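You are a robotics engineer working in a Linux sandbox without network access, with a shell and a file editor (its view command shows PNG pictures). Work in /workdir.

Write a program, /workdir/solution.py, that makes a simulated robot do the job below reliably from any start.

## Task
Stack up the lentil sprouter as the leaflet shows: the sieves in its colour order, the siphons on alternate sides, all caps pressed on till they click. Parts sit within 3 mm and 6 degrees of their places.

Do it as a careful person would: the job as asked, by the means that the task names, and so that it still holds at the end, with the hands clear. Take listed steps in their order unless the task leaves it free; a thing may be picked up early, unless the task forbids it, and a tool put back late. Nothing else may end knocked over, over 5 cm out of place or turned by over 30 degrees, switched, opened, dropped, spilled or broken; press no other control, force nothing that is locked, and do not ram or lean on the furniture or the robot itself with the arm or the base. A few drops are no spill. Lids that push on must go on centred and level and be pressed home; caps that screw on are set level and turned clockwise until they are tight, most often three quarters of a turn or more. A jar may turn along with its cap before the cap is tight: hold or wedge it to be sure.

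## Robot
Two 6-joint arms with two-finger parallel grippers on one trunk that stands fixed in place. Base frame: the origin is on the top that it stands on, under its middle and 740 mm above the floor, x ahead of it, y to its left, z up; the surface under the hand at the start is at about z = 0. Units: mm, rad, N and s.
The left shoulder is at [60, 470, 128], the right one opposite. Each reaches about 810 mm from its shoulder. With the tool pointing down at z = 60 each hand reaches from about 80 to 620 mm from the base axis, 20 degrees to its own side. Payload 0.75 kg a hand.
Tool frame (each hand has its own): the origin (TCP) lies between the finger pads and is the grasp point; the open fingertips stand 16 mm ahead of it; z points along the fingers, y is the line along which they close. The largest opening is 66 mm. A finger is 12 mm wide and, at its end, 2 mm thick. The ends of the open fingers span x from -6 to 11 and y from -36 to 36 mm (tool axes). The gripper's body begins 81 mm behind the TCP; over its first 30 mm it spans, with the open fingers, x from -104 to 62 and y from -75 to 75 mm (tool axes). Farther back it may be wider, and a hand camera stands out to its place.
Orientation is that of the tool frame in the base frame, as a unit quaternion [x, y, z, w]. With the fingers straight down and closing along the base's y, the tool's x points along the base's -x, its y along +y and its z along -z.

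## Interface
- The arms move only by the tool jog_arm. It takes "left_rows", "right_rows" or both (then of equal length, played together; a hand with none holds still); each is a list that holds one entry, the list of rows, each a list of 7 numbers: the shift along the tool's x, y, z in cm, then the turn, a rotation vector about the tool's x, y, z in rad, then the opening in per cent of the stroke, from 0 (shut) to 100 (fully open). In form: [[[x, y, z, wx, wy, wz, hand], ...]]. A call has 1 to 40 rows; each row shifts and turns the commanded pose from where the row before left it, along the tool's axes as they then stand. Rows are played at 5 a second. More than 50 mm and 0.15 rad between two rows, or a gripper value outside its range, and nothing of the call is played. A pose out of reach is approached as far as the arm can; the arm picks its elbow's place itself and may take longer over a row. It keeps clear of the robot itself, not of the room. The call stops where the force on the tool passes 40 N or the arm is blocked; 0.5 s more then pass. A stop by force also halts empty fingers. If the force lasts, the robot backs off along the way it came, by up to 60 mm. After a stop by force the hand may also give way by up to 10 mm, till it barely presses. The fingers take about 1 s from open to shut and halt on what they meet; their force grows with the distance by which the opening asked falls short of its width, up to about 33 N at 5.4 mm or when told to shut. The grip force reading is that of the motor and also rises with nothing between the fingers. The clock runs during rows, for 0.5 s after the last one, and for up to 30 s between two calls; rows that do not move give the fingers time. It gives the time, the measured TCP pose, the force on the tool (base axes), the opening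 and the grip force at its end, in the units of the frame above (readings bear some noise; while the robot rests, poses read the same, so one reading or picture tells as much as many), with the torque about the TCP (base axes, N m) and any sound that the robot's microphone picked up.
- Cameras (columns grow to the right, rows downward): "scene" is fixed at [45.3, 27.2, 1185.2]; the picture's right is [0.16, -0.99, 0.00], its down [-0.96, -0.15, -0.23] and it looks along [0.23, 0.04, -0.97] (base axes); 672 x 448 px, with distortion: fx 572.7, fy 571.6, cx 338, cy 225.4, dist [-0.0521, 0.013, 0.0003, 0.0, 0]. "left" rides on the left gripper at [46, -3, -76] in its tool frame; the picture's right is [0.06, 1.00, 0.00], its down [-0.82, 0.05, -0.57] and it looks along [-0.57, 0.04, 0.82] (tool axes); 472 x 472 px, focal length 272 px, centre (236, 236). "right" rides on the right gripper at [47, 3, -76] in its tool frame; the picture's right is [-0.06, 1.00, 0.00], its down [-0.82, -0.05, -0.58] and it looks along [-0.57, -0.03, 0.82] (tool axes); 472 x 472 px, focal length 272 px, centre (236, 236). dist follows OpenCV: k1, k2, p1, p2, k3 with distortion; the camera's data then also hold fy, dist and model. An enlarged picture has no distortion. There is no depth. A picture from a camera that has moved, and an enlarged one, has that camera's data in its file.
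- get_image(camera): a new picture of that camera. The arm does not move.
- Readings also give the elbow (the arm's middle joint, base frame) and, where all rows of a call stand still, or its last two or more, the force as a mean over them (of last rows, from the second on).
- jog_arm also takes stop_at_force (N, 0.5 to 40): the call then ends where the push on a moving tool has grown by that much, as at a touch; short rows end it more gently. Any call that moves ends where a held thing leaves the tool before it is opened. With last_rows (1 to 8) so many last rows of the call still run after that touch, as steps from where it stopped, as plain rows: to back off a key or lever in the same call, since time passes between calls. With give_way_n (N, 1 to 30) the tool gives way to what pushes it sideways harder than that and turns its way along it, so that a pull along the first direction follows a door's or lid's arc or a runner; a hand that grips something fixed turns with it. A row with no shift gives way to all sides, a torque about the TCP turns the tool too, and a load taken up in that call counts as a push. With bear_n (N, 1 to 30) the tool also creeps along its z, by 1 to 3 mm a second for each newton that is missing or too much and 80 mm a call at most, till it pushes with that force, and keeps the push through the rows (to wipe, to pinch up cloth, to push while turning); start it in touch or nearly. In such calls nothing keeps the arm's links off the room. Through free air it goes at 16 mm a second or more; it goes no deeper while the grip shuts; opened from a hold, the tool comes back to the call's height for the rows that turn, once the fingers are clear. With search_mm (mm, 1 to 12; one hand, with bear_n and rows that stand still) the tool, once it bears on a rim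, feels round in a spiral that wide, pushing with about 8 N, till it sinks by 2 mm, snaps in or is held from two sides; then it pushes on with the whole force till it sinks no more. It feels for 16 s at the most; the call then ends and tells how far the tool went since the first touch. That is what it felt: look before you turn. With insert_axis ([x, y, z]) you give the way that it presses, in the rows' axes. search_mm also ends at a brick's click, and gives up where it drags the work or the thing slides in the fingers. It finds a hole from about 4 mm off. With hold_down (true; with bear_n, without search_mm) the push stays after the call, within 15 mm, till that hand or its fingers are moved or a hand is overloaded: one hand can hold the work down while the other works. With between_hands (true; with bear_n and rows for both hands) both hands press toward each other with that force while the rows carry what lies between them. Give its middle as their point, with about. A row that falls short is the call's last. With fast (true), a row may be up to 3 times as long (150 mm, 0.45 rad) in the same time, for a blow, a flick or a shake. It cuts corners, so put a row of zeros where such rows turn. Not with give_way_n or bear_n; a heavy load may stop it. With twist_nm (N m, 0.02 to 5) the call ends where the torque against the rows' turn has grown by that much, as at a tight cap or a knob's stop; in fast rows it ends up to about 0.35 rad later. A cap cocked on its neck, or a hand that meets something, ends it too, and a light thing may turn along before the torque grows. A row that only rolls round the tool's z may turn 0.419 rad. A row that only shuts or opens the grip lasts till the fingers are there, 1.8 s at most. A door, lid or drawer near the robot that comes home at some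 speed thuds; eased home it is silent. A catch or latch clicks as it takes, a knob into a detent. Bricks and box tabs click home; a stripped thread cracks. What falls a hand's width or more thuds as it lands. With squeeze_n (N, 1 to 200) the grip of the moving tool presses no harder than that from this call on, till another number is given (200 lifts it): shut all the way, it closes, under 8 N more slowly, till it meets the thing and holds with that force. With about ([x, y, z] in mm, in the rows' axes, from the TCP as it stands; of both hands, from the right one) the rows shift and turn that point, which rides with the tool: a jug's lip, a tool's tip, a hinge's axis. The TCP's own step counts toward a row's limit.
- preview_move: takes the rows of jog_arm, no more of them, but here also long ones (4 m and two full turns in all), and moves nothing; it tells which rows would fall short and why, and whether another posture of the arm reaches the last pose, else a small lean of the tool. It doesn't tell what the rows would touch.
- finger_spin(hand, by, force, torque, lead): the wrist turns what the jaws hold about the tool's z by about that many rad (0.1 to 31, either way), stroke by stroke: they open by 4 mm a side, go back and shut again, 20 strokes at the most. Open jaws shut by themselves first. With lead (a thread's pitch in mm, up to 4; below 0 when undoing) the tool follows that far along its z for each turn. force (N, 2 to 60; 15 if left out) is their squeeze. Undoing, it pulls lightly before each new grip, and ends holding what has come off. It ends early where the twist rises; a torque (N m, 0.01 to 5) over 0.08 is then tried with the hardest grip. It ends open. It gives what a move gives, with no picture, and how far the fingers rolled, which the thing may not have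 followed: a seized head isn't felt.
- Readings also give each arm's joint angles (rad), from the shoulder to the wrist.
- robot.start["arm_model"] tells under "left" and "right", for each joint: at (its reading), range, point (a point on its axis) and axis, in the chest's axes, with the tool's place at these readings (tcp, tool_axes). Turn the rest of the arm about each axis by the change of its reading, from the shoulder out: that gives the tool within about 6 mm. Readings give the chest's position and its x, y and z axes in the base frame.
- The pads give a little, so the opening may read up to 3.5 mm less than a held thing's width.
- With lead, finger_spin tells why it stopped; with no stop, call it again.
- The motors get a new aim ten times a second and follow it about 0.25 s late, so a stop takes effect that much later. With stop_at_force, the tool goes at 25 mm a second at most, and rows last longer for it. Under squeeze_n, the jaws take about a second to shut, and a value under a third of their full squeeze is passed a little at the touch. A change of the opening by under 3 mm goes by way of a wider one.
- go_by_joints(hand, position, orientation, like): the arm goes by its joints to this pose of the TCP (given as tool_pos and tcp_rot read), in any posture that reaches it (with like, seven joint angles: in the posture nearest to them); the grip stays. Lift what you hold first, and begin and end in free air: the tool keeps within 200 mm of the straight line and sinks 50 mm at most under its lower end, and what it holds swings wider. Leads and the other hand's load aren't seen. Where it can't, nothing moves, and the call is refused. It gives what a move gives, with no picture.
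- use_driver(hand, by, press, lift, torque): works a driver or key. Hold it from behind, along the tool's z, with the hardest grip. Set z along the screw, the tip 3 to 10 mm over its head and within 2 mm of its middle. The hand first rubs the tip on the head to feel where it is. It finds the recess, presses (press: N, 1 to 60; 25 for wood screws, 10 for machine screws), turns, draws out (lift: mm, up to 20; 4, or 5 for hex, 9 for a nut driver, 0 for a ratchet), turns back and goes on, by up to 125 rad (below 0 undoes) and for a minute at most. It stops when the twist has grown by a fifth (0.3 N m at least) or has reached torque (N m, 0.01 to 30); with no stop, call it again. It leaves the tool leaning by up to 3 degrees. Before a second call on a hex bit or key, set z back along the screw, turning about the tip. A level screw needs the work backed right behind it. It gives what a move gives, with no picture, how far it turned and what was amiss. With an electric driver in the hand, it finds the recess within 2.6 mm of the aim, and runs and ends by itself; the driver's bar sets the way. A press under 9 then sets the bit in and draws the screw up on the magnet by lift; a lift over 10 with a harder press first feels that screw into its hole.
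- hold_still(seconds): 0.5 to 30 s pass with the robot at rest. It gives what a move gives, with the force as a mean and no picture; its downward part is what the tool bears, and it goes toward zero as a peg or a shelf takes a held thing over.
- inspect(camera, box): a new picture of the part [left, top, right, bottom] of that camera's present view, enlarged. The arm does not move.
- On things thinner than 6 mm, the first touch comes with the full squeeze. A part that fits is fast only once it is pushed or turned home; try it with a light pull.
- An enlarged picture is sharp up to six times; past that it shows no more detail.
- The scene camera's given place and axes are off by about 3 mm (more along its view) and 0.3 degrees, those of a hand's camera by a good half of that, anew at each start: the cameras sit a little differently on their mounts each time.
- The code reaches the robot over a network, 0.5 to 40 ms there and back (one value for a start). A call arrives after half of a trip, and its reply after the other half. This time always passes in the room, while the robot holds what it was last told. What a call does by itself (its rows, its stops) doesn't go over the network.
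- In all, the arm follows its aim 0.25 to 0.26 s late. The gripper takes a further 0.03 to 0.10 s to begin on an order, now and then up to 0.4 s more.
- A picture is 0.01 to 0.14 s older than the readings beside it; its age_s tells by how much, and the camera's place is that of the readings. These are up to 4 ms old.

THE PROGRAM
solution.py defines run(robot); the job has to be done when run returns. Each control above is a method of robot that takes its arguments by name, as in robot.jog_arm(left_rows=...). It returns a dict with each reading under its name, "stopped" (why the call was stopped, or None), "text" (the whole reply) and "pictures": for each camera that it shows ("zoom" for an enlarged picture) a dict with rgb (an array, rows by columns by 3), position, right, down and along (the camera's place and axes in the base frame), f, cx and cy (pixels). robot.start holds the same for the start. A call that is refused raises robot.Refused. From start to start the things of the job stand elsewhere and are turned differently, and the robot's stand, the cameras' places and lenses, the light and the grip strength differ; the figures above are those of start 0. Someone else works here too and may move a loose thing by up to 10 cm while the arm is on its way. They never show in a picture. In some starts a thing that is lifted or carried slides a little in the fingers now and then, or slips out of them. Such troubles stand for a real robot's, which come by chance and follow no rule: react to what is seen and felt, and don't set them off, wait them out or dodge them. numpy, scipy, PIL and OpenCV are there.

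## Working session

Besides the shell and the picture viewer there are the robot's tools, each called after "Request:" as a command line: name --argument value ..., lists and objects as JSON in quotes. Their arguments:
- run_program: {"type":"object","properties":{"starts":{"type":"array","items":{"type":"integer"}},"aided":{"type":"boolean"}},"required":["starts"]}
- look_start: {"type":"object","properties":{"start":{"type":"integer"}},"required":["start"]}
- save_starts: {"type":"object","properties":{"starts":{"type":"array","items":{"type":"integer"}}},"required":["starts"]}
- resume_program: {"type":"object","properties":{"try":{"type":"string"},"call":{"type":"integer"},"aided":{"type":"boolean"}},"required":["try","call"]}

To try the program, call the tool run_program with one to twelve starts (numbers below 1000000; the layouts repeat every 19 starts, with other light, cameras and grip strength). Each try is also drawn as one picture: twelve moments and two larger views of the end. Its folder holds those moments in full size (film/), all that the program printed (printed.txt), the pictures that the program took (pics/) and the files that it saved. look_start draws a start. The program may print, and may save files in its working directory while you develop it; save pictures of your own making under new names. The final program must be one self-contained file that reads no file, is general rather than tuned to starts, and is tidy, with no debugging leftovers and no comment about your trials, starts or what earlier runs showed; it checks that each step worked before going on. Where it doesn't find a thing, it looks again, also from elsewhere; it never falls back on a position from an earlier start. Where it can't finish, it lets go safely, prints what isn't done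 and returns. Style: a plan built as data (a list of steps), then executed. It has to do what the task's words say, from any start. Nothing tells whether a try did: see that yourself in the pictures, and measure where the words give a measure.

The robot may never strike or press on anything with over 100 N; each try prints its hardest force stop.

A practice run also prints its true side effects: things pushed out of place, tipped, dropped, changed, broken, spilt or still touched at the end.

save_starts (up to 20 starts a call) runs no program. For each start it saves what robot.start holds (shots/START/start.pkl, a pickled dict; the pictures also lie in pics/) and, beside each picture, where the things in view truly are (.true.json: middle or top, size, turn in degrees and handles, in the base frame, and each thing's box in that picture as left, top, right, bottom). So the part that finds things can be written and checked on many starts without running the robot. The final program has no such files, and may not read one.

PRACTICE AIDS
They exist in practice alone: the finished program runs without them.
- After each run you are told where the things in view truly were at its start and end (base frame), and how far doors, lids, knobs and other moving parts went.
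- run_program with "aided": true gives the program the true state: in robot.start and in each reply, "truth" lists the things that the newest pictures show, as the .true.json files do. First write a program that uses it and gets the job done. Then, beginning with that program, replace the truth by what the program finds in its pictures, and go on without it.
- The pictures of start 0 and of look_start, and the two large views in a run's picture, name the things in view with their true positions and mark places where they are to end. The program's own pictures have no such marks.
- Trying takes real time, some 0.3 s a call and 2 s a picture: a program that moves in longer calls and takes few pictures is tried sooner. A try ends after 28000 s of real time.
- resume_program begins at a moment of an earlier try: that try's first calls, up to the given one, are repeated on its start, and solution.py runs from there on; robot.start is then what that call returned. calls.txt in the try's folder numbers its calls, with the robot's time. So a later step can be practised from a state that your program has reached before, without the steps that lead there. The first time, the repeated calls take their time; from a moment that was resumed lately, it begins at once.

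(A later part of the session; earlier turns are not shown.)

View /workdir/view/a.jpg

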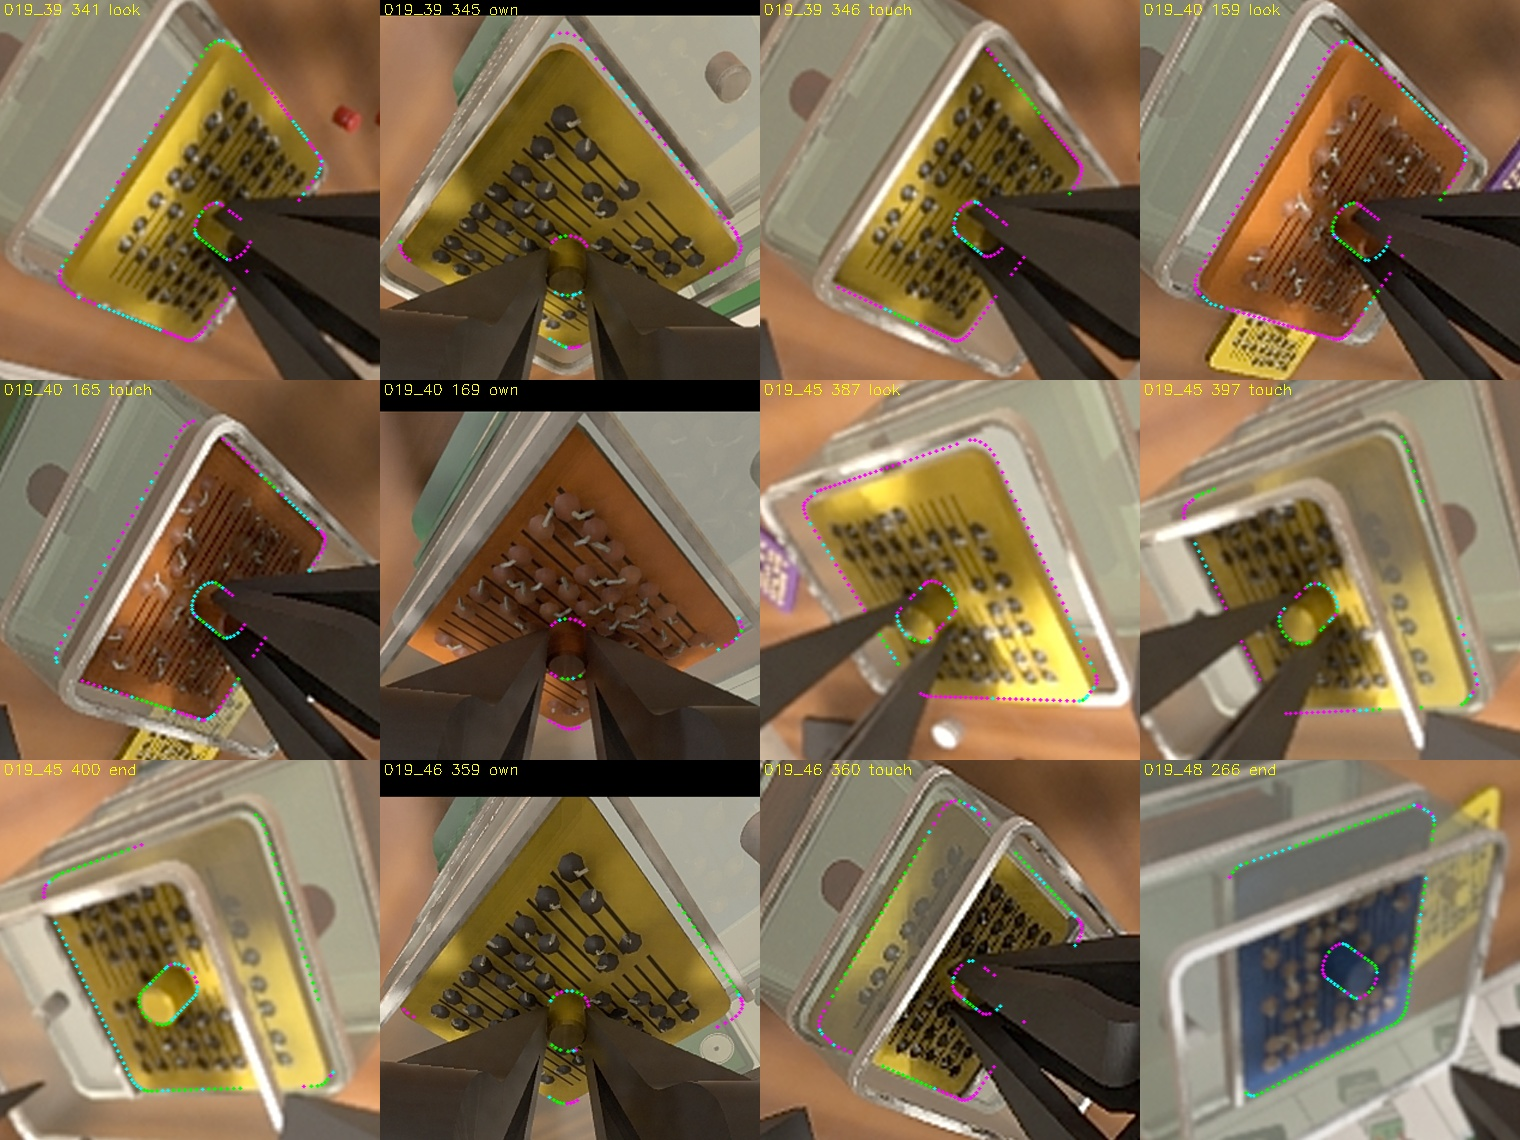

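```bash
cd /workdir; ls; wc -l src/*.py dev/*.py; cat dev/mk.sh; cat dev/main.py
```

```text
all.py
dev
pics
runs
shots
solution.py
src
start0
v0353_l_take.jpg
v0355_l_take.jpg
v0357_l_take.jpg
v0362_r_base.jpg
v0365_r_nobase.jpg
view
    92 src/a_geom.py
   171 src/b_shape.py
   264 src/c_fit.py
   233 src/d_arm.py
    87 src/e_belief.py
   267 src/f_cell.py
   240 src/g_plan.py
   321 src/h_skills.py
   261 src/i_job.py
    26 dev/b1.py
    21 dev/bench.py
    18 dev/c1.py
    42 dev/c2.py
    23 dev/d1.py
    20 dev/d2.py
    18 dev/d3.py
    14 dev/d4.py
    21 dev/e1.py
    29 dev/e2.py
    36 dev/e3.py
    24 dev/e4.py
    23 dev/e5.py
    20 dev/e6.py
     9 dev/ed.py
    16 dev/errs.py
    35 dev/finger.py
    16 dev/finger2.py
    87 dev/jr.py
    11 dev/jv.py
    14 dev/k10.py
    15 dev/k11.py
    38 dev/k12.py
    22 dev/k7.py
    11 dev/k8.py
    29 dev/k9.py
    15 dev/kin1.py
    25 dev/kin2.py
    19 dev/kin3.py
    19 dev/kin4.py
     9 dev/kin5.py
    20 dev/kin6.py
    14 dev/l1.py
    14 dev/l2.py
    24 dev/leaf0.py
    11 dev/lg.py
    90 dev/lib0.py
    25 dev/main.py
    35 dev/mock.py
    12 dev/mont.py
    34 dev/p1.py
    30 dev/play.py
    16 dev/plot.py
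    77 dev/rec.py
    25 dev/regress.py
    25 dev/rp.py
    13 dev/s1.py
    19 dev/s2.py
    37 dev/s3.py
    67 dev/shapefit.py
    13 dev/slip.py
    14 dev/stiff.py
    19 dev/sum.py
    10 dev/t1.py
    12 dev/t2.py
    21 dev/t3.py
    21 dev/t4.py
    15 dev/tile.py
    41 dev/truepose.py
    11 dev/vw.py
    10 dev/w1.py
     4 dev/worst.py
  3440 total
#!/bin/bash
# mk.sh main.py [run call]
cd /workdir; { cat src/*.py; if [ -n "$2" ]; then echo "RESUME=('$2',$3)"; else echo "RESUME=None"; fi; cat dev/rec.py $1; } > solution.py; python3 -c "import solution"
LAST=18
import traceback
_call=Cell.call
def call(s,name,**kw):
    r=_call(s,name,**kw)
    if r.get('heard') or r['stopped']: trace('REPLY',r.get('heard'),r['stopped'])
    return r
Cell.call=call
def run(robot):
    keep_journal()
    cell,st=begin(robot)
    try:
        if st is None:
            levels=persist(cell,study_leaflet);trace(levels);persist(cell,survey);k0=0
        else: k0,levels=st
        plan=make_plan(levels)
        for k in range(k0,min(LAST,len(plan))):
            checkpoint(cell,(k,levels));trace('STEP',plan[k].what,REC[0].log[-1][2]['time'],round(time.process_time()))
            persist(cell,do_step,plan[k])
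        trace('DONE')
    except Trouble as e: trace('GAVE UP',e)
    except Exception: trace('CRASH',traceback.format_exc())
    try: persist(cell,withdraw)
    except Exception: trace('CRASH',traceback.format_exc())
    finally: REC[0].save()
```

```bash
cd /workdir; cat src/a_*.py src/b_*.py src/c_*.py
```

```text
import itertools
from dataclasses import dataclass
from functools import cache

import cv2
import numpy as np
from scipy.linalg import block_diag
from scipy.spatial.transform import Rotation

# ---------------------------------------------------------------- poses (mm, rad)

UP = np.array([0.0, 0.0, 1.0])
DEG = np.pi / 180
norm = np.linalg.norm
inv = np.linalg.inv


def rot(vector):
    return cv2.Rodrigues(np.asarray(vector, float))[0]


def rotvec(matrix):
    return Rotation.from_matrix(matrix[:3, :3]).as_rotvec()


def pose(place=(0, 0, 0), turn=None):
    result = np.eye(4)
    result[:3, 3] = place
    if turn is not None:
        result[:3, :3] = turn
    return result


def flat(x, y, z=0.0, yaw=0.0):
    return pose((x, y, z), rot(UP * yaw))


def shifted(frame, by):
    return pose(by) @ frame


def apply(frame, points):
    return np.asarray(points, float) @ frame[:3, :3].T + frame[:3, 3]


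def yaw_of(frame):
    return np.arctan2(frame[1, 0], frame[0, 0])


def tilt_of(frame):
    return np.arccos(np.clip(frame[2, 2], -1, 1))


def wrap(angle, period=2 * np.pi):
    return (angle + period / 2) % period - period / 2


def unit(vectors):
    return vectors / np.maximum(norm(vectors, axis=-1, keepdims=True), 1e-9)


def nudged(frame, step):
    """The frame shifted by step[:3] and turned about its own origin by step[3:]."""
    return pose(frame[:3, 3] + step[:3], rot(step[3:]) @ frame[:3, :3])


def offset(frame, origin):
    """The step that nudges origin onto frame."""
    return np.r_[frame[:3, 3] - origin[:3, 3], rotvec(frame[:3, :3] @ origin[:3, :3].T)]


def skew(v):
    return np.array([[0, -v[2], v[1]], [v[2], 0, -v[0]], [-v[1], v[0], 0.0]])


def lever(arm):
    """Carries a small step of a rigid body to a point that lies arm further on."""
    result = np.eye(6)
    result[:3, 3:] = -skew(arm)
    return result


def spread(shift, turn):
    """A covariance of small steps from standard deviations, each one number or three."""
    return np.diag(np.r_[np.ones(3) * shift, np.ones(3) * turn] ** 2)


def twice(turn):
    """Turns both halves of a small step into other axes."""
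    return np.kron(np.eye(2), turn[:3, :3])


# ---------------------------------------------------------------- shapes of the parts

class Solid:
    """A convex profile of (radius, height) points swept round a rectangle or a point."""

    def __init__(self, profile, core=(0, 0), x=0.0):
        self.profile = np.array(profile, float)
        self.core = np.array(core, float)
        self.centre = np.array([x, 0.0])
        sides = unit(np.roll(self.profile, -1, 0) - self.profile)
        self.normals = np.c_[sides[:, 1], -sides[:, 0]]
        self.limits = (self.normals * self.profile).sum(1)
        self.rings = [np.vstack(columns) for columns in zip(*[
            self.ring(i) for i, (radius, _) in enumerate(self.profile) if radius > FILLED])]

    def ring(self, index):
        """Points along one edge, their tangents and the normals of the two faces there."""
        radius, height = self.profile[index]
        places, outward = [], []
        for quarter, signs in enumerate(QUARTERS):
            out = np.array([np.cos(quarter * np.pi / 2), np.sin(quarter * np.pi / 2)])
            reach = self.core[1 - quarter % 2] + min(radius, 0)
            for along in spaced(-reach, reach, 2.5):
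                places.append(out * (self.core + radius) + along * np.array([-out[1], out[0]]))
                outward.append(out)
            for angle in spaced(0, np.pi / 2, 1.5 / max(radius, 0.1)) + quarter * np.pi / 2:
                outward.append(np.array([np.cos(angle), np.sin(angle)]))
                places.append(self.core * signs + radius * outward[-1])
        outward, ones = np.array(outward), np.ones(len(places))
        faces = [np.c_[outward * n[0], ones * n[1]] for n in self.normals[[index - 1, index]]]
        return (np.c_[places + self.centre, ones * height],
                np.c_[-outward[:, 1], outward[:, 0], 0 * ones], *faces)

    def outline(self, eye):
        """Points, tangents and outward normals of the contour as seen from eye."""
        points, tangents, before, after = self.rings
        rays = eye - points
        turning = (rays * before).sum(1) * (rays * after).sum(1) < 0
        pieces = [(points[turning], tangents[turning], (before + after)[turning])]
        for low, high, normal in zip(self.profile, np.roll(self.profile, -1, 0), self.normals):
            if abs(normal[0]) < 0.3 or min(low[0], high[0]) <= 0 or norm(high - low) < 2.5:
                continue
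            for signs, side in itertools.product(QUARTERS, (1, -1)):
                corner = self.centre + self.core * signs
                toward = eye[:2] - corner
                cosine = (low[0] - normal[1] * (eye[2] - low[1]) / normal[0]) / norm(toward)
                angle = np.arctan2(toward[1], toward[0]) + side * np.arccos(np.clip(cosine, -1, 1))
                out = np.array([np.cos(angle), np.sin(angle)])
                if abs(cosine) < 1 and (out * signs > 0).all():
                    a, b = (np.r_[corner + out * end[0], end[1]] for end in (low, high))
                    shares = spaced(0, 1, 1.5 / norm(b - a))[:, None]
                    pieces.append((a + shares * (b - a), unit(b - a) + 0 * shares,
                                   np.r_[out * normal[0], normal[1]] + 0 * shares))
        return [np.vstack(columns) for columns in zip(*pieces)]

    def distance(self, points):
        """About how far points lie outside the solid; below zero inside."""
        dx = np.abs(points[..., 0] - self.centre[0]) - self.core[0]
        dy = np.abs(points[..., 1]) - self.core[1]
        radius = np.hypot(np.maximum(dx, 0), np.maximum(dy, 0)) + np.minimum(np.maximum(dx, dy), 0)
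        return np.max([radius * n[0] + points[..., 2] * n[1] - limit
                       for n, limit in zip(self.normals, self.limits)], axis=0)

    def hides(self, points, eye, margin):
        """Which points lie behind the solid, grown by margin, as seen from eye."""
        rays = unit(eye - points)
        rays[np.abs(rays) < 1e-6] = 1e-6
        wide = self.core + self.profile[:, 0].max()
        low = np.r_[self.centre - wide, self.profile[:, 1].min()] - max(margin, 0)
        high = np.r_[self.centre + wide, self.profile[:, 1].max()] + max(margin, 0)
        a, b = (low - points) / rays, (high - points) / rays
        enter, leave = np.maximum(np.minimum(a, b).max(1), 0), np.maximum(a, b).min(1)
        crossing = np.flatnonzero(leave > enter)
        lengths = np.linspace(enter[crossing], leave[crossing], 32)[..., None]
        hidden = np.zeros(len(points), bool)
        hidden[crossing] = (self.distance(points[crossing] + lengths * rays[crossing]) < margin).any(0)
        return hidden


QUARTERS = np.array([(1, 1), (-1, 1), (-1, -1), (1, -1)])
FILLED = -100.0


def spaced(low, high, step):
    count = int(round((high - low) / step))
    return low + (np.arange(count) + 0.5) * (high - low) / max(count, 1)


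def block(length, width, corner, bottom, top, bevel=0.0, wall=None, x=0.0):
    """A box with round corners; with wall, only a frame of that thickness."""
    inner = FILLED if wall is None else corner - wall
    profile = [(inner, bottom), (corner, bottom), (corner, top - bevel)]
    profile += [(corner - bevel, top)] if bevel else []
    profile += [(inner + bevel, top), (inner, top - bevel)] if wall and bevel else [(inner, top)]
    return Solid(profile, (length / 2 - corner, width / 2 - corner), x)


def post(width, bottom, top, bevel=0.0, wall=None, x=0.0):
    return block(width, width, width / 2, bottom, top, bevel, wall, x)


# Each colour's hue, as log(red / green) and log(blue / green), and the way in which its
# red, green and blue differ from those of the table.
COLOURS = {"white": ((0.08, -0.12), (-0.45, 0.2, 1)), "red": ((1.1, -0.35), (0.6, -1, -0.3)),
           "green": ((-0.25, -0.42), (-1, 1, 0.2)), "blue": ((-0.2, 0.3), (-1, 0, 1)),
           "orange": ((0.55, -0.62), (1, 0.3, -0.3)), "purple": ((0.33, 0.33), (-0.3, -0.5, 1)),
           "yellow": ((0.17, -0.88), (0.3, 1, -0.3))}


def hue_of(rgb):
    logs = np.log(rgb + 10)
    return logs[..., ::2] - logs[..., 1:2]


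def colour_of(rgb):
    distances = [norm(hue_of(rgb) - hue, axis=-1) for hue, _ in COLOURS.values()]
    return np.array(list(COLOURS))[np.argmin(distances, axis=0)]


@dataclass(eq=False)
class Shape:
    name: str
    colour: str
    solids: list            # what stands out from the background
    marks: list = ()        # details that show by their shading alone
    milky: list = ()        # what hardly shows but hides what lies behind it
    clear: list = ()        # what neither shows nor hides
    period: float = 0.0     # the turn after which its outline is the same; 0 if round
    ways: int = 18          # in how many turns about its axis it may be fitted
    level: float = 0.0      # the height of its outline as seen from above

    def __post_init__(self):
        self.tint = unit(np.array(COLOURS[self.colour][1], float))
        self.opaque = [*self.solids, *self.marks]
        self.screens = [*self.opaque, *self.milky]
        whole = [*self.screens, *self.clear]
        self.hull = np.array([[*s.centre, *s.core, *s.profile.min(0), *s.profile.max(0)] for s in whole])
        self.skin = np.vstack([s.rings[0][::min(7, len(s.rings[0]) // 16)] for s in whole])
        self.girth = (self.hull[:, 3] + self.hull[:, 6]).max()
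        self.turns = [flat(0, 0, 0, 2 * np.pi * k / self.ways) for k in range(self.ways)]


RIM, FOOT, FLOOR = 40.0, 7.0, 7.2
SIPHON_X, SIPHON_TOP, BED_X = 42.0, 20.2, -17.6
LID_TOP, HANDLE_X, COLLAR_X, COLLAR_TOP, VENT_X, VENT_TOP = 11.6, 4.9, -35.9, 20.4, 40.1, 20.0
FUNNEL_NECK, FUNNEL_TIP = 31.7, 42.4

PAN = Shape("drip pan", "green",
            [block(123, 88, 2.5, 10.8, RIM, 1.1, 3.9), block(140, 104.7, 12, 0, 10.8)],
            period=np.pi, ways=1, level=8)
TRAY = Shape("tray", "white", [block(120.2, 85.2, 8.6, 36.3, RIM, 0.2, 3.04)],
             [block(2.4, 75.4, 1, FLOOR, 14.5, 0.6, x=23.3), post(7.7, FLOOR, SIPHON_TOP, 1, x=SIPHON_X)],
             [block(113, 78, 5, 0, FLOOR)], [block(120, 85, 8, FOOT, RIM, wall=3)],
             period=np.pi, ways=1, level=39)
LID = Shape("lid", "green", [block(120, 84.9, 2, FOOT, LID_TOP, 1.8), block(112.5, 78.3, 4.2, 0, FOOT)],
            [post(21.7, LID_TOP, COLLAR_TOP, 0.8, 4.6, x=COLLAR_X),
             post(7.7, LID_TOP, VENT_TOP, 1, x=VENT_X),
             block(13.3, 35.2, 4, LID_TOP, 29.3, 2.2, x=HANDLE_X)],
            period=np.pi, ways=1, level=8)
FUNNEL = Shape("funnel", "white",
               [Solid([(FILLED, 0), (25, 0), (25, 15.2), (9.8, FUNNEL_NECK), (FILLED, FUNNEL_NECK)])],
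               [post(12, FUNNEL_NECK, FUNNEL_TIP, 1)], level=10)
CAP = Shape("siphon cap", "red", [post(15, 0, 18.2, 1.5)], level=9)
VENT = Shape("vent cap", "white", [post(21.4, 0, 14.9, 2)], level=7)
LEAFLET = Shape("leaflet", "white", [block(420, 297, 1, -2, 0)], clear=[block(420, 297, 1, -40, 0)])
SIEVES = {colour: Shape(colour + " sieve", colour, [block(76, 76, 5.7, 0, 5)],
                        [post(11.8, 5, 18.4, 0.8)], period=np.pi / 2, ways=2, level=3)
          for colour in ("blue", "green", "orange", "purple", "yellow")}
PARTS = {PAN: 1, TRAY: 5, LID: 1, **dict.fromkeys(SIEVES.values(), 1), FUNNEL: 1, VENT: 1, CAP: 5}


# ---------------------------------------------------------------- fitting shapes to a picture

class View:
    """A picture without distortion, and the camera that took it."""

    def __init__(self, picture, lens):
        self.rgb = picture["rgb"].astype(np.float32)
        self.focal = picture["f"]
        self.centre = np.array([picture["cx"], picture["cy"]]) - 0.5
        self.lens = lens
        self.camera = lens.frame
        self.blocked = np.zeros(self.rgb.shape[:2], np.uint8)
        self.claimed = np.zeros(self.rgb.shape[:2], np.float32)
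        self.balls = np.zeros((0, 4))

    @property
    def eye(self):
        return self.camera[:3, 3]

    def local(self, points):
        return (points - self.eye) @ self.camera[:3, :3]

    def pixels(self, points):
        local = self.local(points)
        return self.centre + self.focal * local[..., :2] / np.maximum(local[..., 2:], 1.0)

    def scale(self, point):
        """Pixels to a millimetre at that point."""
        return self.focal / max(self.local(point)[2], 60.0)

    def shows(self, pixels, border=2):
        size = np.array(self.blocked.shape[::-1])
        whole = np.clip(np.round(pixels), 0, size - 1).astype(int)
        inside = ((pixels >= border) & (pixels <= size - 1 - border)).all(-1)
        return inside & (self.blocked[whole[..., 1], whole[..., 0]] == 0)

    def sees(self, points, covers=()):
        """Which points are in the picture, with neither an arm nor a cover before them."""
        seen = self.shows(self.pixels(points)) & ~behind_balls(self.balls, points, self.eye)
        seen[seen] = ~hidden_by(covers, points[seen], self.eye, 1.0)
        return seen


def behind_balls(balls, points, eye):
    rays, centres = points - eye, balls[:, :3] - eye
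    along = unit(rays) @ centres.T
    return (((centres ** 2).sum(1) - along ** 2 < balls[:, 3] ** 2)
            & (along < norm(rays, axis=1)[:, None]) & (along > 0)).any(1)


def camera_of(picture):
    axes = np.array([picture[name] for name in ("right", "down", "along")]).T
    return pose(picture["position"], Rotation.from_matrix(axes).as_matrix())


def sample(image, pixels):
    """Values of image between its pixels; pixels is rows x columns x 2."""
    return cv2.remap(image, pixels.astype(np.float32), None, cv2.INTER_LINEAR,
                     borderMode=cv2.BORDER_REPLICATE)


def hidden_by(bodies, points, eye, margin):
    hidden = np.zeros(len(points), bool)
    for solids, frame in bodies:
        back = inv(frame)
        for solid in solids:
            hidden |= solid.hides(apply(back, points), apply(back, eye), margin)
    return hidden


def silhouette(view, shape, frame):
    """The outline of a shape and of its marks: points, normals in the picture and tints."""
    eye = apply(inv(frame), view.eye)
    pieces = [solid.outline(eye) for solid in shape.opaque]
    points, tangents, outward = (np.vstack(columns) @ frame[:3, :3].T for columns in zip(*pieces))
    points += frame[:3, 3]
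    tinted = np.arange(len(points)) < sum(len(piece[0]) for piece in pieces[:len(shape.solids)])
    pixels = view.pixels(points)
    normals = unit(view.pixels(points + 0.1 * tangents) - pixels)[:, ::-1] * (1, -1)
    normals *= np.sign((normals * (view.pixels(points + 0.1 * outward) - pixels)).sum(1))[:, None]
    behind = points + unit(outward) * 0.7 + 200 * unit(points - view.eye)
    facing, outer = ~hidden_by([(shape.opaque, frame)], np.r_[points, behind],
                               view.eye, -0.15).reshape(2, -1)
    tinted &= outer
    return points[facing], normals[facing], np.outer(tinted[facing], shape.tint)


def contour(view, shape, frame, covers=()):
    """The visible part of the silhouette, and its share of the whole."""
    points, normals, tints = silhouette(view, shape, frame)
    seen = view.sees(points, covers)
    return points[seen], normals[seen], tints[seen], seen.mean()


def edges_across(view, pixels, normals, tints, reach):
    """The strongest colour steps on each normal: their distances (pixels) and merits (0 to 1)."""
    steps = np.arange(-np.ceil(reach) - 1.5, np.ceil(reach) + 2, 0.5)
    lines = pixels[:, None] + steps[:, None] * normals[:, None]
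    sideways = (normals[:, ::-1] * (1, -1))[:, None]
    colours = sum(sample(view.rgb, lines + k * sideways) for k in (-1.2, 0, 1.2)) / 3
    change = (colours[:, :-3] - colours[:, 3:]) / (
        (colours[:, :-3] + colours[:, 3:]).mean(2, keepdims=True) / 2 + 25)
    change = 1.8 * change - 0.8 * change.mean(2, keepdims=True)
    size = norm(change, axis=2)
    left, middle, right = size[:, :-2], size[:, 1:-1], size[:, 2:]
    peak = (middle >= left) & (middle > right) & (middle > 0.05) & view.shows(lines[:, 2:-3], 1)
    agrees = (change[:, 1:-1] * tints[:, None]).sum(2) / (middle + 1e-6)
    merits = peak * middle / (middle + 0.2) * np.clip(0.55 + 2 * agrees, 0.15, 1)
    merits *= 1 - sample(view.claimed, lines[:, 2:-3])
    places = steps[2:-3] + 0.25 + 0.25 * (left - right) / np.minimum(left + right - 2 * middle, -1e-6)
    best = np.argsort(-merits, axis=1)[:, :5]
    merits = np.take_along_axis(merits, best, 1)
    return np.where(merits > 0, np.take_along_axis(places, best, 1), 0), merits


def edge_rates(view, points, normals, origin):
    """How far each outline point moves along its normal (pixels) as its body is nudged."""
    local = view.local(points)
    slope = np.c_[normals, -(normals * local[:, :2]).sum(1) / local[:, 2]] * view.focal / local[:, 2:]
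    slope = slope @ view.camera[:3, :3].T
    return np.c_[slope, np.cross(points - origin, slope)]


WORTH = 40.0        # how many independent points a long outline is worth
SWELL = 0.7


@dataclass
class Fit:
    pose: np.ndarray
    support: float = 0.0        # share of the visible outline that lies on an edge
    detail: float = 0.0         # how strongly the marks show
    share: float = 0.0          # share of the outline that is visible
    colour: np.ndarray = None
    overrun: float = 0.0        # share of the outline beyond which that colour goes on
    information: np.ndarray = None
    pull: np.ndarray = None


def fit(view, shape, guess, doubt, covers, start, reach):
    """Moves a shape from start until its outline lies on edges.

    guess and its covariance doubt hold the result in place where the picture does not. Blur may
    swell or shrink the whole outline, so that is fitted too, as a seventh unknown.
    """
    frame, scale = start, view.scale(start[:3, 3])
    finest = max(0.7, 0.22 * scale)
    stiffness = block_diag(inv(doubt), (SWELL * finest) ** -2)
    for widths in np.geomspace(max(reach * 0.6, finest), finest, 12).reshape(3, 4):
        points, normals, tints, share = contour(view, shape, frame, covers)
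        pixels, tinted = view.pixels(points), tints.any(1)
        if tinted.sum() < 6:
            return Fit(frame)
        places, merits = edges_across(view, pixels, normals, tints, 2 * widths[0] + 1)
        rates = np.c_[edge_rates(view, points, normals, frame[:3, 3]), tinted]
        strayed, step, rows = np.r_[offset(frame, guess), 0], np.zeros(7), np.arange(len(points))
        for width in np.repeat(widths, 2):
            misses = places - (rates @ step)[:, None]
            likely = merits * np.exp(-0.5 * (misses / width) ** 2)
            chosen = likely.argmax(1)
            weights = likely[rows, chosen] / (width * finest) * WORTH / (len(points) + 2 * WORTH)
            information = rates.T @ (rates * weights[:, None])
            step = np.linalg.solve(information + stiffness,
                                   rates.T @ (weights * places[rows, chosen]) - stiffness @ strayed)
        frame = nudged(frame, step[:6])
    information -= np.outer(information[6], information[6]) / (information + stiffness)[6, 6]
    matched = likely.max(1)
    inside, outside = sample(view.rgb, np.array([pixels + way * scale * normals for way in (-1.5, 3)])[:, tinted])
    colour = np.median(inside, 0)
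    return Fit(frame, np.minimum(matched[tinted] / 0.4, 1).mean(),
               matched[~tinted].sum() / ((~tinted).sum() + 10), share, colour,
               np.mean(colour_of(outside) == colour_of(colour)),
               information[:6, :6], (stiffness @ (strayed + step))[:6])


def slopes(rgb, tint, blur):
    """The directions in which a picture loses that tint; clear edges all count alike."""
    likeness = np.log(rgb + 25) @ (1.8 * tint - 0.8 * tint.mean()).astype(np.float32)
    slope = -np.dstack(np.gradient(cv2.GaussianBlur(likeness, (0, 0), blur))[::-1])
    return slope / (norm(slope, axis=2, keepdims=True) + np.float32(0.07 / blur))


def starts_near(view, shape, guess, doubt, covers):
    """The likeliest poses on a grid that spans the doubt, and the grid's pitch in pixels."""
    points, normals, tints, _ = contour(view, shape, guess, covers)
    picked = np.flatnonzero(tints.any(1))
    picked = picked[::len(picked) // 70 + 1]
    if len(picked) < 6:
        return [], 0.0
    points, normals = points[picked], normals[picked]
    root = np.linalg.cholesky(doubt)
    _, sizes, ways = np.linalg.svd(edge_rates(view, points, normals, guess[:3, 3]) @ root)
    sizes = sizes * np.sqrt(2 / len(points)) + 1e-6
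    if sizes[0] < 1.5:
        return [guess], 1 + 2 * sizes[0]
    pitch = 2.0
    while np.prod(2 * (counts := (3.5 * sizes / pitch).astype(int)) + 1) > 30000:
        pitch *= 1.1
    pegs = np.indices(2 * counts + 1).reshape(6, -1).T - counts
    pegs = pegs[norm(pegs * pitch / sizes, axis=1) < 3.8]
    grid = pegs * pitch / sizes
    steps = grid @ ways @ root.T
    turns = Rotation.from_rotvec(steps[:, 3:]).as_matrix().transpose(0, 2, 1)
    pixels = view.pixels((points - guess[:3, 3]) @ turns + (guess[:3, 3] + steps[:, :3])[:, None])
    scores = (sample(slopes(view.rgb, shape.tint, 0.6 * pitch), pixels) * normals).sum(2).mean(1)
    scores -= 0.004 * (grid ** 2).sum(1)
    starts = []
    while len(starts) < 3 and scores.max() > 0.05:
        best = scores.argmax()
        starts.append(nudged(guess, steps[best]))
        scores[scores < 0.6 * scores[best]] = 0
        scores[norm(pegs - pegs[best], axis=1) < 2.2] = 0
    return starts, 2 * pitch + 0.5


def locate(view, shape, guess, doubt, covers=()):
    starts, reach = starts_near(view, shape, guess, doubt, covers)
    return max((fit(view, shape, guess, doubt, covers, start, reach) for start in starts),
               key=lambda result: result.support, default=Fit(guess))


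def from_above(view, level, cell=1.5):
    """The picture redrawn as a map of the plane at that height; None if it shows no table."""
    (near, far), (right, left) = TABLE
    grid = np.dstack(np.meshgrid(np.arange(near, far, cell), np.arange(left, right, -cell), [level]))
    pixels = view.pixels(grid)
    shown = view.shows(pixels)
    if shown.sum() < 2000 or view.eye[2] < level + 60:
        return None
    part = np.ix_(*[np.arange(kept.min(), kept.max() + 1) for kept in np.nonzero(shown)])
    cx, cy = (view.eye - grid[part][0, 0])[:2] * (1, -1) / cell + 0.5
    picture = dict(rgb=sample(view.rgb, pixels[part]), f=(view.eye[2] - level) / cell, cx=cx, cy=cy)
    plan = View(picture, view.lens)
    plan.camera, plan.blocked = pose(view.eye, np.diag([1, -1, -1])), ~shown[part]
    return plan, grid[part]


def likely_places(view, shape, most, height):
    """Level poses at that height where the picture looks like this shape, the best first."""
    mapped = from_above(view, height + shape.level)
    if mapped is None:
        return []
    plan, grid = mapped
    middle = grid[~plan.blocked].mean(0)
    half = int(1.3 * norm(shape.skin, axis=1).max() * plan.scale(middle)) + 3
    slope = slopes(plan.rgb, shape.tint, 1.5) * ~plan.blocked[..., None]
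    slope = cv2.copyMakeBorder(slope, half, half, half, half, cv2.BORDER_CONSTANT)
    yaws, scores = np.arange(0, max(shape.period, DEG), 5 * DEG), []
    for yaw in yaws:
        points, normals, tints = silhouette(plan, shape, flat(*middle[:2], height, yaw))
        pixels = plan.pixels(points) - plan.pixels(middle) + 0.7 * normals
        columns, rows = np.clip(np.round(pixels).astype(int).T + half, 0, 2 * half)
        stencil = np.zeros((2 * half + 1, 2 * half + 1, 2), np.float32)
        np.add.at(stencil, (rows, columns), normals * tints.any(1)[:, None] / tints.any(1).sum())
        scores.append(cv2.matchTemplate(slope, stencil, cv2.TM_CCORR))
    best, places = np.max(scores, axis=0), []
    while len(places) < most and best.max() > 0.2:
        row, column = np.unravel_index(best.argmax(), best.shape)
        yaw = yaws[np.argmax([score[row, column] for score in scores])]
        places.append(flat(*grid[row, column, :2], height, yaw))
        cv2.circle(best, (int(column), int(row)), half // 3 + 2, 0, -1)
    return places
```

```bash
cd /workdir; cat src/d_*.py src/e_*.py
```

```text
# ---------------------------------------------------------------- the arms

AXES = np.array([(0, 0, 1), (0, 1, 0), (0, 1, 0), (0, 0, 1), (0, 1, 0), (0, 0, 1)], float)
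LINKS = np.array([(0, 0, 0), (59.55, 0, 300), (0, 0, 200), (0, 0, 100), (0, 0, 104.8), (0, 0, 95)])
LOWEST = np.array([-2.9, -1.2, 0.36, -2.9, 0.25, -2.9])
HIGHEST = np.array([2.9, 1.17, 2.75, 2.9, 2.12, 2.9])
DOWN = np.diag([-1.0, 1.0, -1.0, 1.0])
STROKE = 66.0
TABLE = ((20, 720), (-600, 720))

# What is unknown of an arm: its joints' zeros, their bending under load, where its base
# stands, and a remainder at the tool that changes from place to place.
ZEROS, BENDING, BASE, SLACK = slice(0, 6), slice(6, 12), slice(12, 15), slice(15, 21)
SLACK_DOUBT = spread(0.8, 0.25 * DEG)
ARM_DOUBT = block_diag(spread(np.array([1.5, 1, 1]) * DEG, np.array([3.5, 2.5, 2.5]) * DEG),
                       spread(0.05 * DEG, 0.4 * DEG), np.diag([6, 6, 4]) ** 2, SLACK_DOUBT)
LENS_DOUBT = spread((1.5, 1.5, 3), 0.25 * DEG)


def chain(joints):
    """The tool's pose and the joints' places and axes, all from the shoulder."""
    turn, place, places, axes = np.eye(3), np.zeros(3), [], []
    for axis, link, angle in zip(AXES, LINKS, joints):
        places.append(place)
        axes.append(turn @ axis)
        turn = turn @ rot(axis * angle)
        place = place + turn @ link
    return pose(place, turn), np.array(places), np.array(axes)


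def unchain(tool):
    """Joint angles for a tool pose; beyond reach the elbow comes out straight."""
    x, y, z = tool[:3, 3] - LINKS[4:, 2].sum() * tool[:3, 2]
    upper, fore, kink = norm(LINKS[1]), LINKS[2:4, 2].sum(), np.arctan2(*LINKS[1, ::2])
    cosine = (x * x + y * y + z * z - upper ** 2 - fore ** 2) / (2 * upper * fore)
    elbow = np.arccos(np.clip(cosine, -1, 1))
    waist = np.arctan2(y, x)
    raised = np.arctan2(np.hypot(x, y), z) - np.arctan2(np.sin(elbow), upper / fore + np.cos(elbow))
    wrist = (rot(UP * waist) @ rot(AXES[1] * (raised + elbow))).T @ tool[:3, :3]
    return np.array([waist, raised - kink, elbow + kink, np.arctan2(wrist[1, 2], wrist[0, 2]),
                     tilt_of(wrist), np.arctan2(wrist[2, 1], -wrist[2, 0])])


def loads(joints):
    """The hand's weight as a torque on each joint, in hand weights times 100 mm."""
    _, places, axes = chain(joints)
    arms = places[5] - places
    return (axes[:, 1] * arms[:, 0] - axes[:, 0] * arms[:, 1]) / 100


def sag_and_friction(joints):
    """How far each joint hangs from its aim, and how far to either side of that it sticks."""
    load = loads(joints)
    return (load * (0, 4.9, 2, 8, 3, 0) / 1000,
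            ((2, 4.5, 3, 2, 3, 2.5) + abs(load) * (0, 3.2, 1, 2, 1, 0)) / 1000)


@cache
def hand_balls(gap):
    """Balls (centre and radius, in the tool's frame) that fill the fingers and the hand."""
    balls = [(x, side * (gap / 2 + y), 15 - back, radius)
             for side in (1, -1) for back in (0, 5, 11, 19, 29, 42)
             for radius in [0.9 + 0.17 * back]
             for x, y in ((-1.9 - 0.36 * back + radius, radius),
                          (8 + 0.19 * back - radius, 1.6 + 0.48 * back - radius))]
    balls += [(x, side * (gap / 2 + y), z, 19) for side in (1, -1)
              for x, y, z in ((-15, 15, -52), (5, 22, -52), (-12, 26, -80), (8, 26, -80))]
    balls += [(0, y, -115, 34) for y in (-40, 0, 40)]
    balls += [(40, 0, -98, 22), (-50, 0, -125, 25), (-80, 0, -112, 33), (0, 0, -160, 40)]
    return np.array(balls)


FINGER = np.array([(8.6, -0.4, 16.4), (8.6, 2.4, 16.4), (-2.8, -0.4, 16.4), (-30, -0.4, -55),
                   (19, 22, -40), (29, 50, -55), (-45, 50, -55)])


class Arm:
    """One arm: its readings, the pose that it is told, and the errors of its model."""

    def __init__(self, cell, name, side):
        self.cell, self.name, self.side = cell, name, side
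        self.shoulder = np.array([60.0, 470.0 * side, 128.0])
        self.errors = np.zeros(len(ARM_DOUBT))
        self.slot = cell.belief.enrol(self, ARM_DOUBT)
        self.opening = self.gap = STROKE
        self.load = self.grasp = None
        start = cell.robot.start
        self.joints = self.told(self.tool_in(start))
        self.lose_step()
        self.mount = inv(self.tool_in(start)) @ camera_of(start["pictures"][name])
        self.lens = Body(cell.belief, self.mount, twice(self.mount) @ LENS_DOUBT @ twice(self.mount).T, self)

    @property
    def other(self):
        return next(arm for arm in self.cell.arms if arm is not self)

    def tool_in(self, reply):
        return pose(reply[self.name + "_tool_pos"],
                    Rotation.from_quat(reply[self.name + "_tcp_rot"]).as_matrix())

    def told(self, tool):
        """The joint angles that the robot itself links with a tool pose."""
        return unchain(shifted(tool, -self.shoulder))

    def nominal(self, joints):
        return shifted(chain(joints)[0], self.shoulder)

    def tool_at(self, joints):
        """Where the tool truly is at these readings."""
        bent = joints + self.errors[ZEROS] + self.errors[BENDING] * loads(joints)
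        return nudged(shifted(self.nominal(bent), self.errors[BASE]), self.errors[SLACK])

    def joints_for(self, tool):
        """The readings at which the tool truly has this pose."""
        bent = self.told(shifted(nudged(tool, -self.errors[SLACK]), -self.errors[BASE]))
        joints = bent - self.errors[ZEROS]
        return joints - self.errors[BENDING] * loads(joints)

    @property
    def frame(self):
        return self.tool_at(self.joints)

    def rates(self):
        tool, places, axes = chain(self.joints + self.errors[ZEROS])
        by_joint = np.vstack([np.cross(axes, tool[:3, 3] - places).T, axes.T])
        rates = np.zeros((6, len(self.cell.belief.doubt)))
        rates[:, self.slot] = np.c_[by_joint, by_joint * loads(self.joints), np.eye(6, 3), np.eye(6)]
        return rates

    def correct(self, step):
        self.errors += step

    def note(self, tool):
        """Takes in a reading of the tool's pose."""
        joints = self.told(tool)
        way = norm((joints - self.joints) * (400, 400, 300, 200, 200, 100))
        kept = np.exp(-way / 2000 - (way / 200) ** 2)
        self.errors[SLACK] *= kept
        self.cell.belief.fade(self.slot[SLACK], kept, SLACK_DOUBT)
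        self.joints = joints

    def balls(self, joints, gap):
        """Balls that fill the hand and, after them, the arm."""
        tool, places, _ = chain(joints + self.errors[ZEROS])
        base = self.shoulder + self.errors[BASE]
        hand = hand_balls(round(gap))
        limbs = base + np.vstack([np.linspace(places[4], places[2], 7),
                                  np.linspace(places[2], places[0], 6)[1:-1]])
        return np.c_[np.vstack([apply(self.tool_at(joints), hand[:, :3]), limbs]),
                     np.r_[hand[:, 3], np.full(len(limbs), 42)]]

    def line(self, *tools):
        """Joint angles along straight lines through these tool poses."""
        path = [self.joints_for(tools[0])]
        for start, end in zip(tools, tools[1:]):
            step = offset(end, start)
            count = int(norm(step * (1, 1, 1, 200, 200, 200)) / 15) + 1
            path += [self.joints_for(nudged(start, step * k / count)) for k in range(1, count + 1)]
        return path

    def aims_along(self, path, pace):
        """One aim a row that takes the joints along path in spite of sag and friction."""
        path = np.array([self.joints, *path])
        path = np.vstack([np.linspace(a, b, 5) for a, b in zip(path, path[1:])])
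        tools = [chain(joints)[0] for joints in path]
        steps = np.array([offset(b, a) for a, b in zip(tools, tools[1:])])
        lengths = np.max([norm(steps[:, :3], axis=1), 300 * norm(steps[:, 3:], axis=1),
                          280 * abs(np.diff(path, axis=0)).max(1)], axis=0)
        marks = np.r_[0, np.cumsum(lengths + 1e-9)]
        speeds = [0.35, 0.7, *np.ones(max(0, int(np.ceil(marks[-1] / pace - 2.2)))), 0.7, 0.35, 0.1]
        lead = self.told(self.aim) - self.joints + sag_and_friction(self.joints)[0]
        aims, last = [self.told(self.aim)], self.joints
        for mark in np.cumsum(speeds) / sum(speeds) * marks[-1]:
            joints = np.array([np.interp(mark, marks, angles) for angles in path.T])
            sag, friction = sag_and_friction(joints)
            stuck = np.clip(lead, -friction - 0.004, friction + 0.004) * np.exp(-30 * abs(joints - last))
            lead = np.clip(lead + 4 * (joints - last),
                           np.minimum(-friction, stuck), np.maximum(friction, stuck))
            step = offset(chain(joints - sag + lead)[0], chain(aims[-1])[0])
            count = 1 + int(max(norm(step[:3]) / 48, norm(step[3:]) / 0.145))
            aims += list(np.linspace(aims[-1], joints - sag + lead, count + 1)[1:])
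            last = joints
        return aims[1:]

    def play(self, aims, **options):
        """Sends joint aims as rows, rounded as the robot rounds them."""
        for first in range(0, len(aims), 40):
            rows = []
            for joints in aims[first:first + 40]:
                step = inv(self.aim) @ self.nominal(joints)
                shift, turn = np.round(step[:3, 3] / 10, 2), np.round(rotvec(step), 4)
                self.aim = self.aim @ pose(10 * shift, rot(turn))
                rows.append([float(v) for v in (*shift, *turn, 100 * self.opening / STROKE)])
            reply = self.cell.call("jog_arm", **{self.name + "_rows": [rows]}, **options)
            if options or reply["stopped"] or any("out of reach" in key for key in reply):
                for arm in self.cell.arms:
                    arm.lose_step()
            if not options and (reply["stopped"] or abs(self.joints - joints).max() > 0.15):
                raise Trouble(f"the {self.name} arm stopped short")
        return reply

    def follow(self, path, pace=36.0):
        return self.play(self.aims_along(path, pace))

    def move(self, *tools, pace=12.0):
        return self.follow(self.line(self.frame, *tools)[1:], pace)

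    def grip(self, opening):
        rows = int(abs(opening - self.gap) / 12) + 3
        self.opening = opening
        return self.play([self.told(self.aim)] * rows)

    def lose_step(self):
        """After a stop the robot picks the commanded pose itself; this is a guess at it."""
        self.aim = self.nominal(self.joints - sag_and_friction(self.joints)[0])
        self.in_step = False

    def get_in_step(self):
        """Makes the robot's commanded pose known again; needs free air round the hand."""
        if self.in_step:
            return
        self.lose_step()
        self.cell.call("go_by_joints", hand=self.name, position=self.aim[:3, 3].tolist(),
                       orientation=Rotation.from_matrix(self.aim[:3, :3]).as_quat().tolist())
        self.in_step = True

    def posture(self, bearing, radius, height, lean=0.0, roll=0.0):
        """Joint angles by degrees toward the other arm, reach, height, outward lean and roll."""
        turn = rot(AXES[1] * -lean * DEG) @ DOWN[:3, :3] @ rot(UP * roll * self.side * DEG)
        return unchain(flat(0, 0, 0, -self.side * bearing * DEG)
                       @ pose((radius, 0, height - self.shoulder[2]), turn))


# ---------------------------------------------------------------- what is believed

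class Trouble(Exception):
    """A step did not work; it may be tried again."""


class Belief:
    """One Kalman filter over the errors of the arms, the cameras and the things."""

    def __init__(self):
        self.doubt = np.zeros((0, 0))
        self.members = []

    def enrol(self, member, doubt):
        self.members.append(member)
        self.doubt = block_diag(self.doubt, doubt)
        return np.arange(len(self.doubt) - len(doubt), len(self.doubt))

    def fade(self, slot, kept, fresh):
        self.doubt[slot] *= kept
        self.doubt[:, slot] *= kept
        self.doubt[np.ix_(slot, slot)] += (1 - kept ** 2) * fresh

    def loosen(self, bodies, doubt):
        """Allows that these bodies have moved as one, about the place of the first."""
        rates = np.zeros((len(self.doubt), 6))
        for body in bodies:
            rates[body.slot] = lever(body.local[:3, 3] - bodies[0].local[:3, 3])
        self.doubt += rates @ doubt @ rates.T

    def between(self, body, other):
        """How the errors show in the pose of body relative to other, and that pose's doubt."""
        rates = body.rates() - lever(body.place - other.frame[:3, 3]) @ other.rates()
        return rates, rates @ self.doubt @ rates.T

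    def absorb(self, rates, step, information, pull):
        """Takes in a fit that lay step away from what was expected; far ones count less."""
        noise = spread(0.15 + 0.05 * norm(step[:3]), 0.1 * DEG + 0.05 * norm(step[3:]))
        gain = self.doubt @ rates.T @ inv(np.eye(6) + information @ (rates @ self.doubt @ rates.T + noise))
        change = gain @ (information @ step + pull)
        self.doubt -= gain @ information @ rates @ self.doubt
        self.doubt = (self.doubt + self.doubt.T) / 2
        for member in self.members:
            member.correct(change[member.slot])

    def tie(self, body, other, seat, play):
        """Takes in that body has the pose seat on other, but for some play."""
        self.absorb(self.between(body, other)[0], offset(other.frame @ seat, body.frame), inv(play), 0)


class Body:
    """Something with a pose, in the room or riding on a hand."""

    def __init__(self, belief, local, doubt, hand=None, shape=None):
        self.belief, self.local, self.hand, self.shape = belief, local, hand, shape
        self.slot = belief.enrol(self, doubt)
        self.merit = 0.0        # how well it has matched its shape
        self.facing = 0.0       # how sure it is that its ends are not mixed up

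    @property
    def frame(self):
        return self.hand.frame @ self.local if self.hand else self.local

    @property
    def place(self):
        return self.frame[:3, 3]

    def rates(self):
        if self.hand is None:
            return np.eye(6, len(self.belief.doubt), self.slot[0])
        tool = self.hand.frame
        rates = lever(self.place - tool[:3, 3]) @ self.hand.rates()
        rates[:, self.slot] = twice(tool)
        return rates

    def correct(self, step):
        self.local = nudged(self.local, step)

    def pass_to(self, hand):
        """From now on it rides on that hand or, with None, rests in the room."""
        frame, change = self.frame, np.eye(len(self.belief.doubt))
        change[self.slot] = (twice(hand.frame).T @ self.belief.between(self, hand)[0] if hand
                             else self.rates())
        self.belief.doubt = change @ self.belief.doubt @ change.T
        self.hand, self.local = hand, inv(hand.frame) @ frame if hand else frame
```

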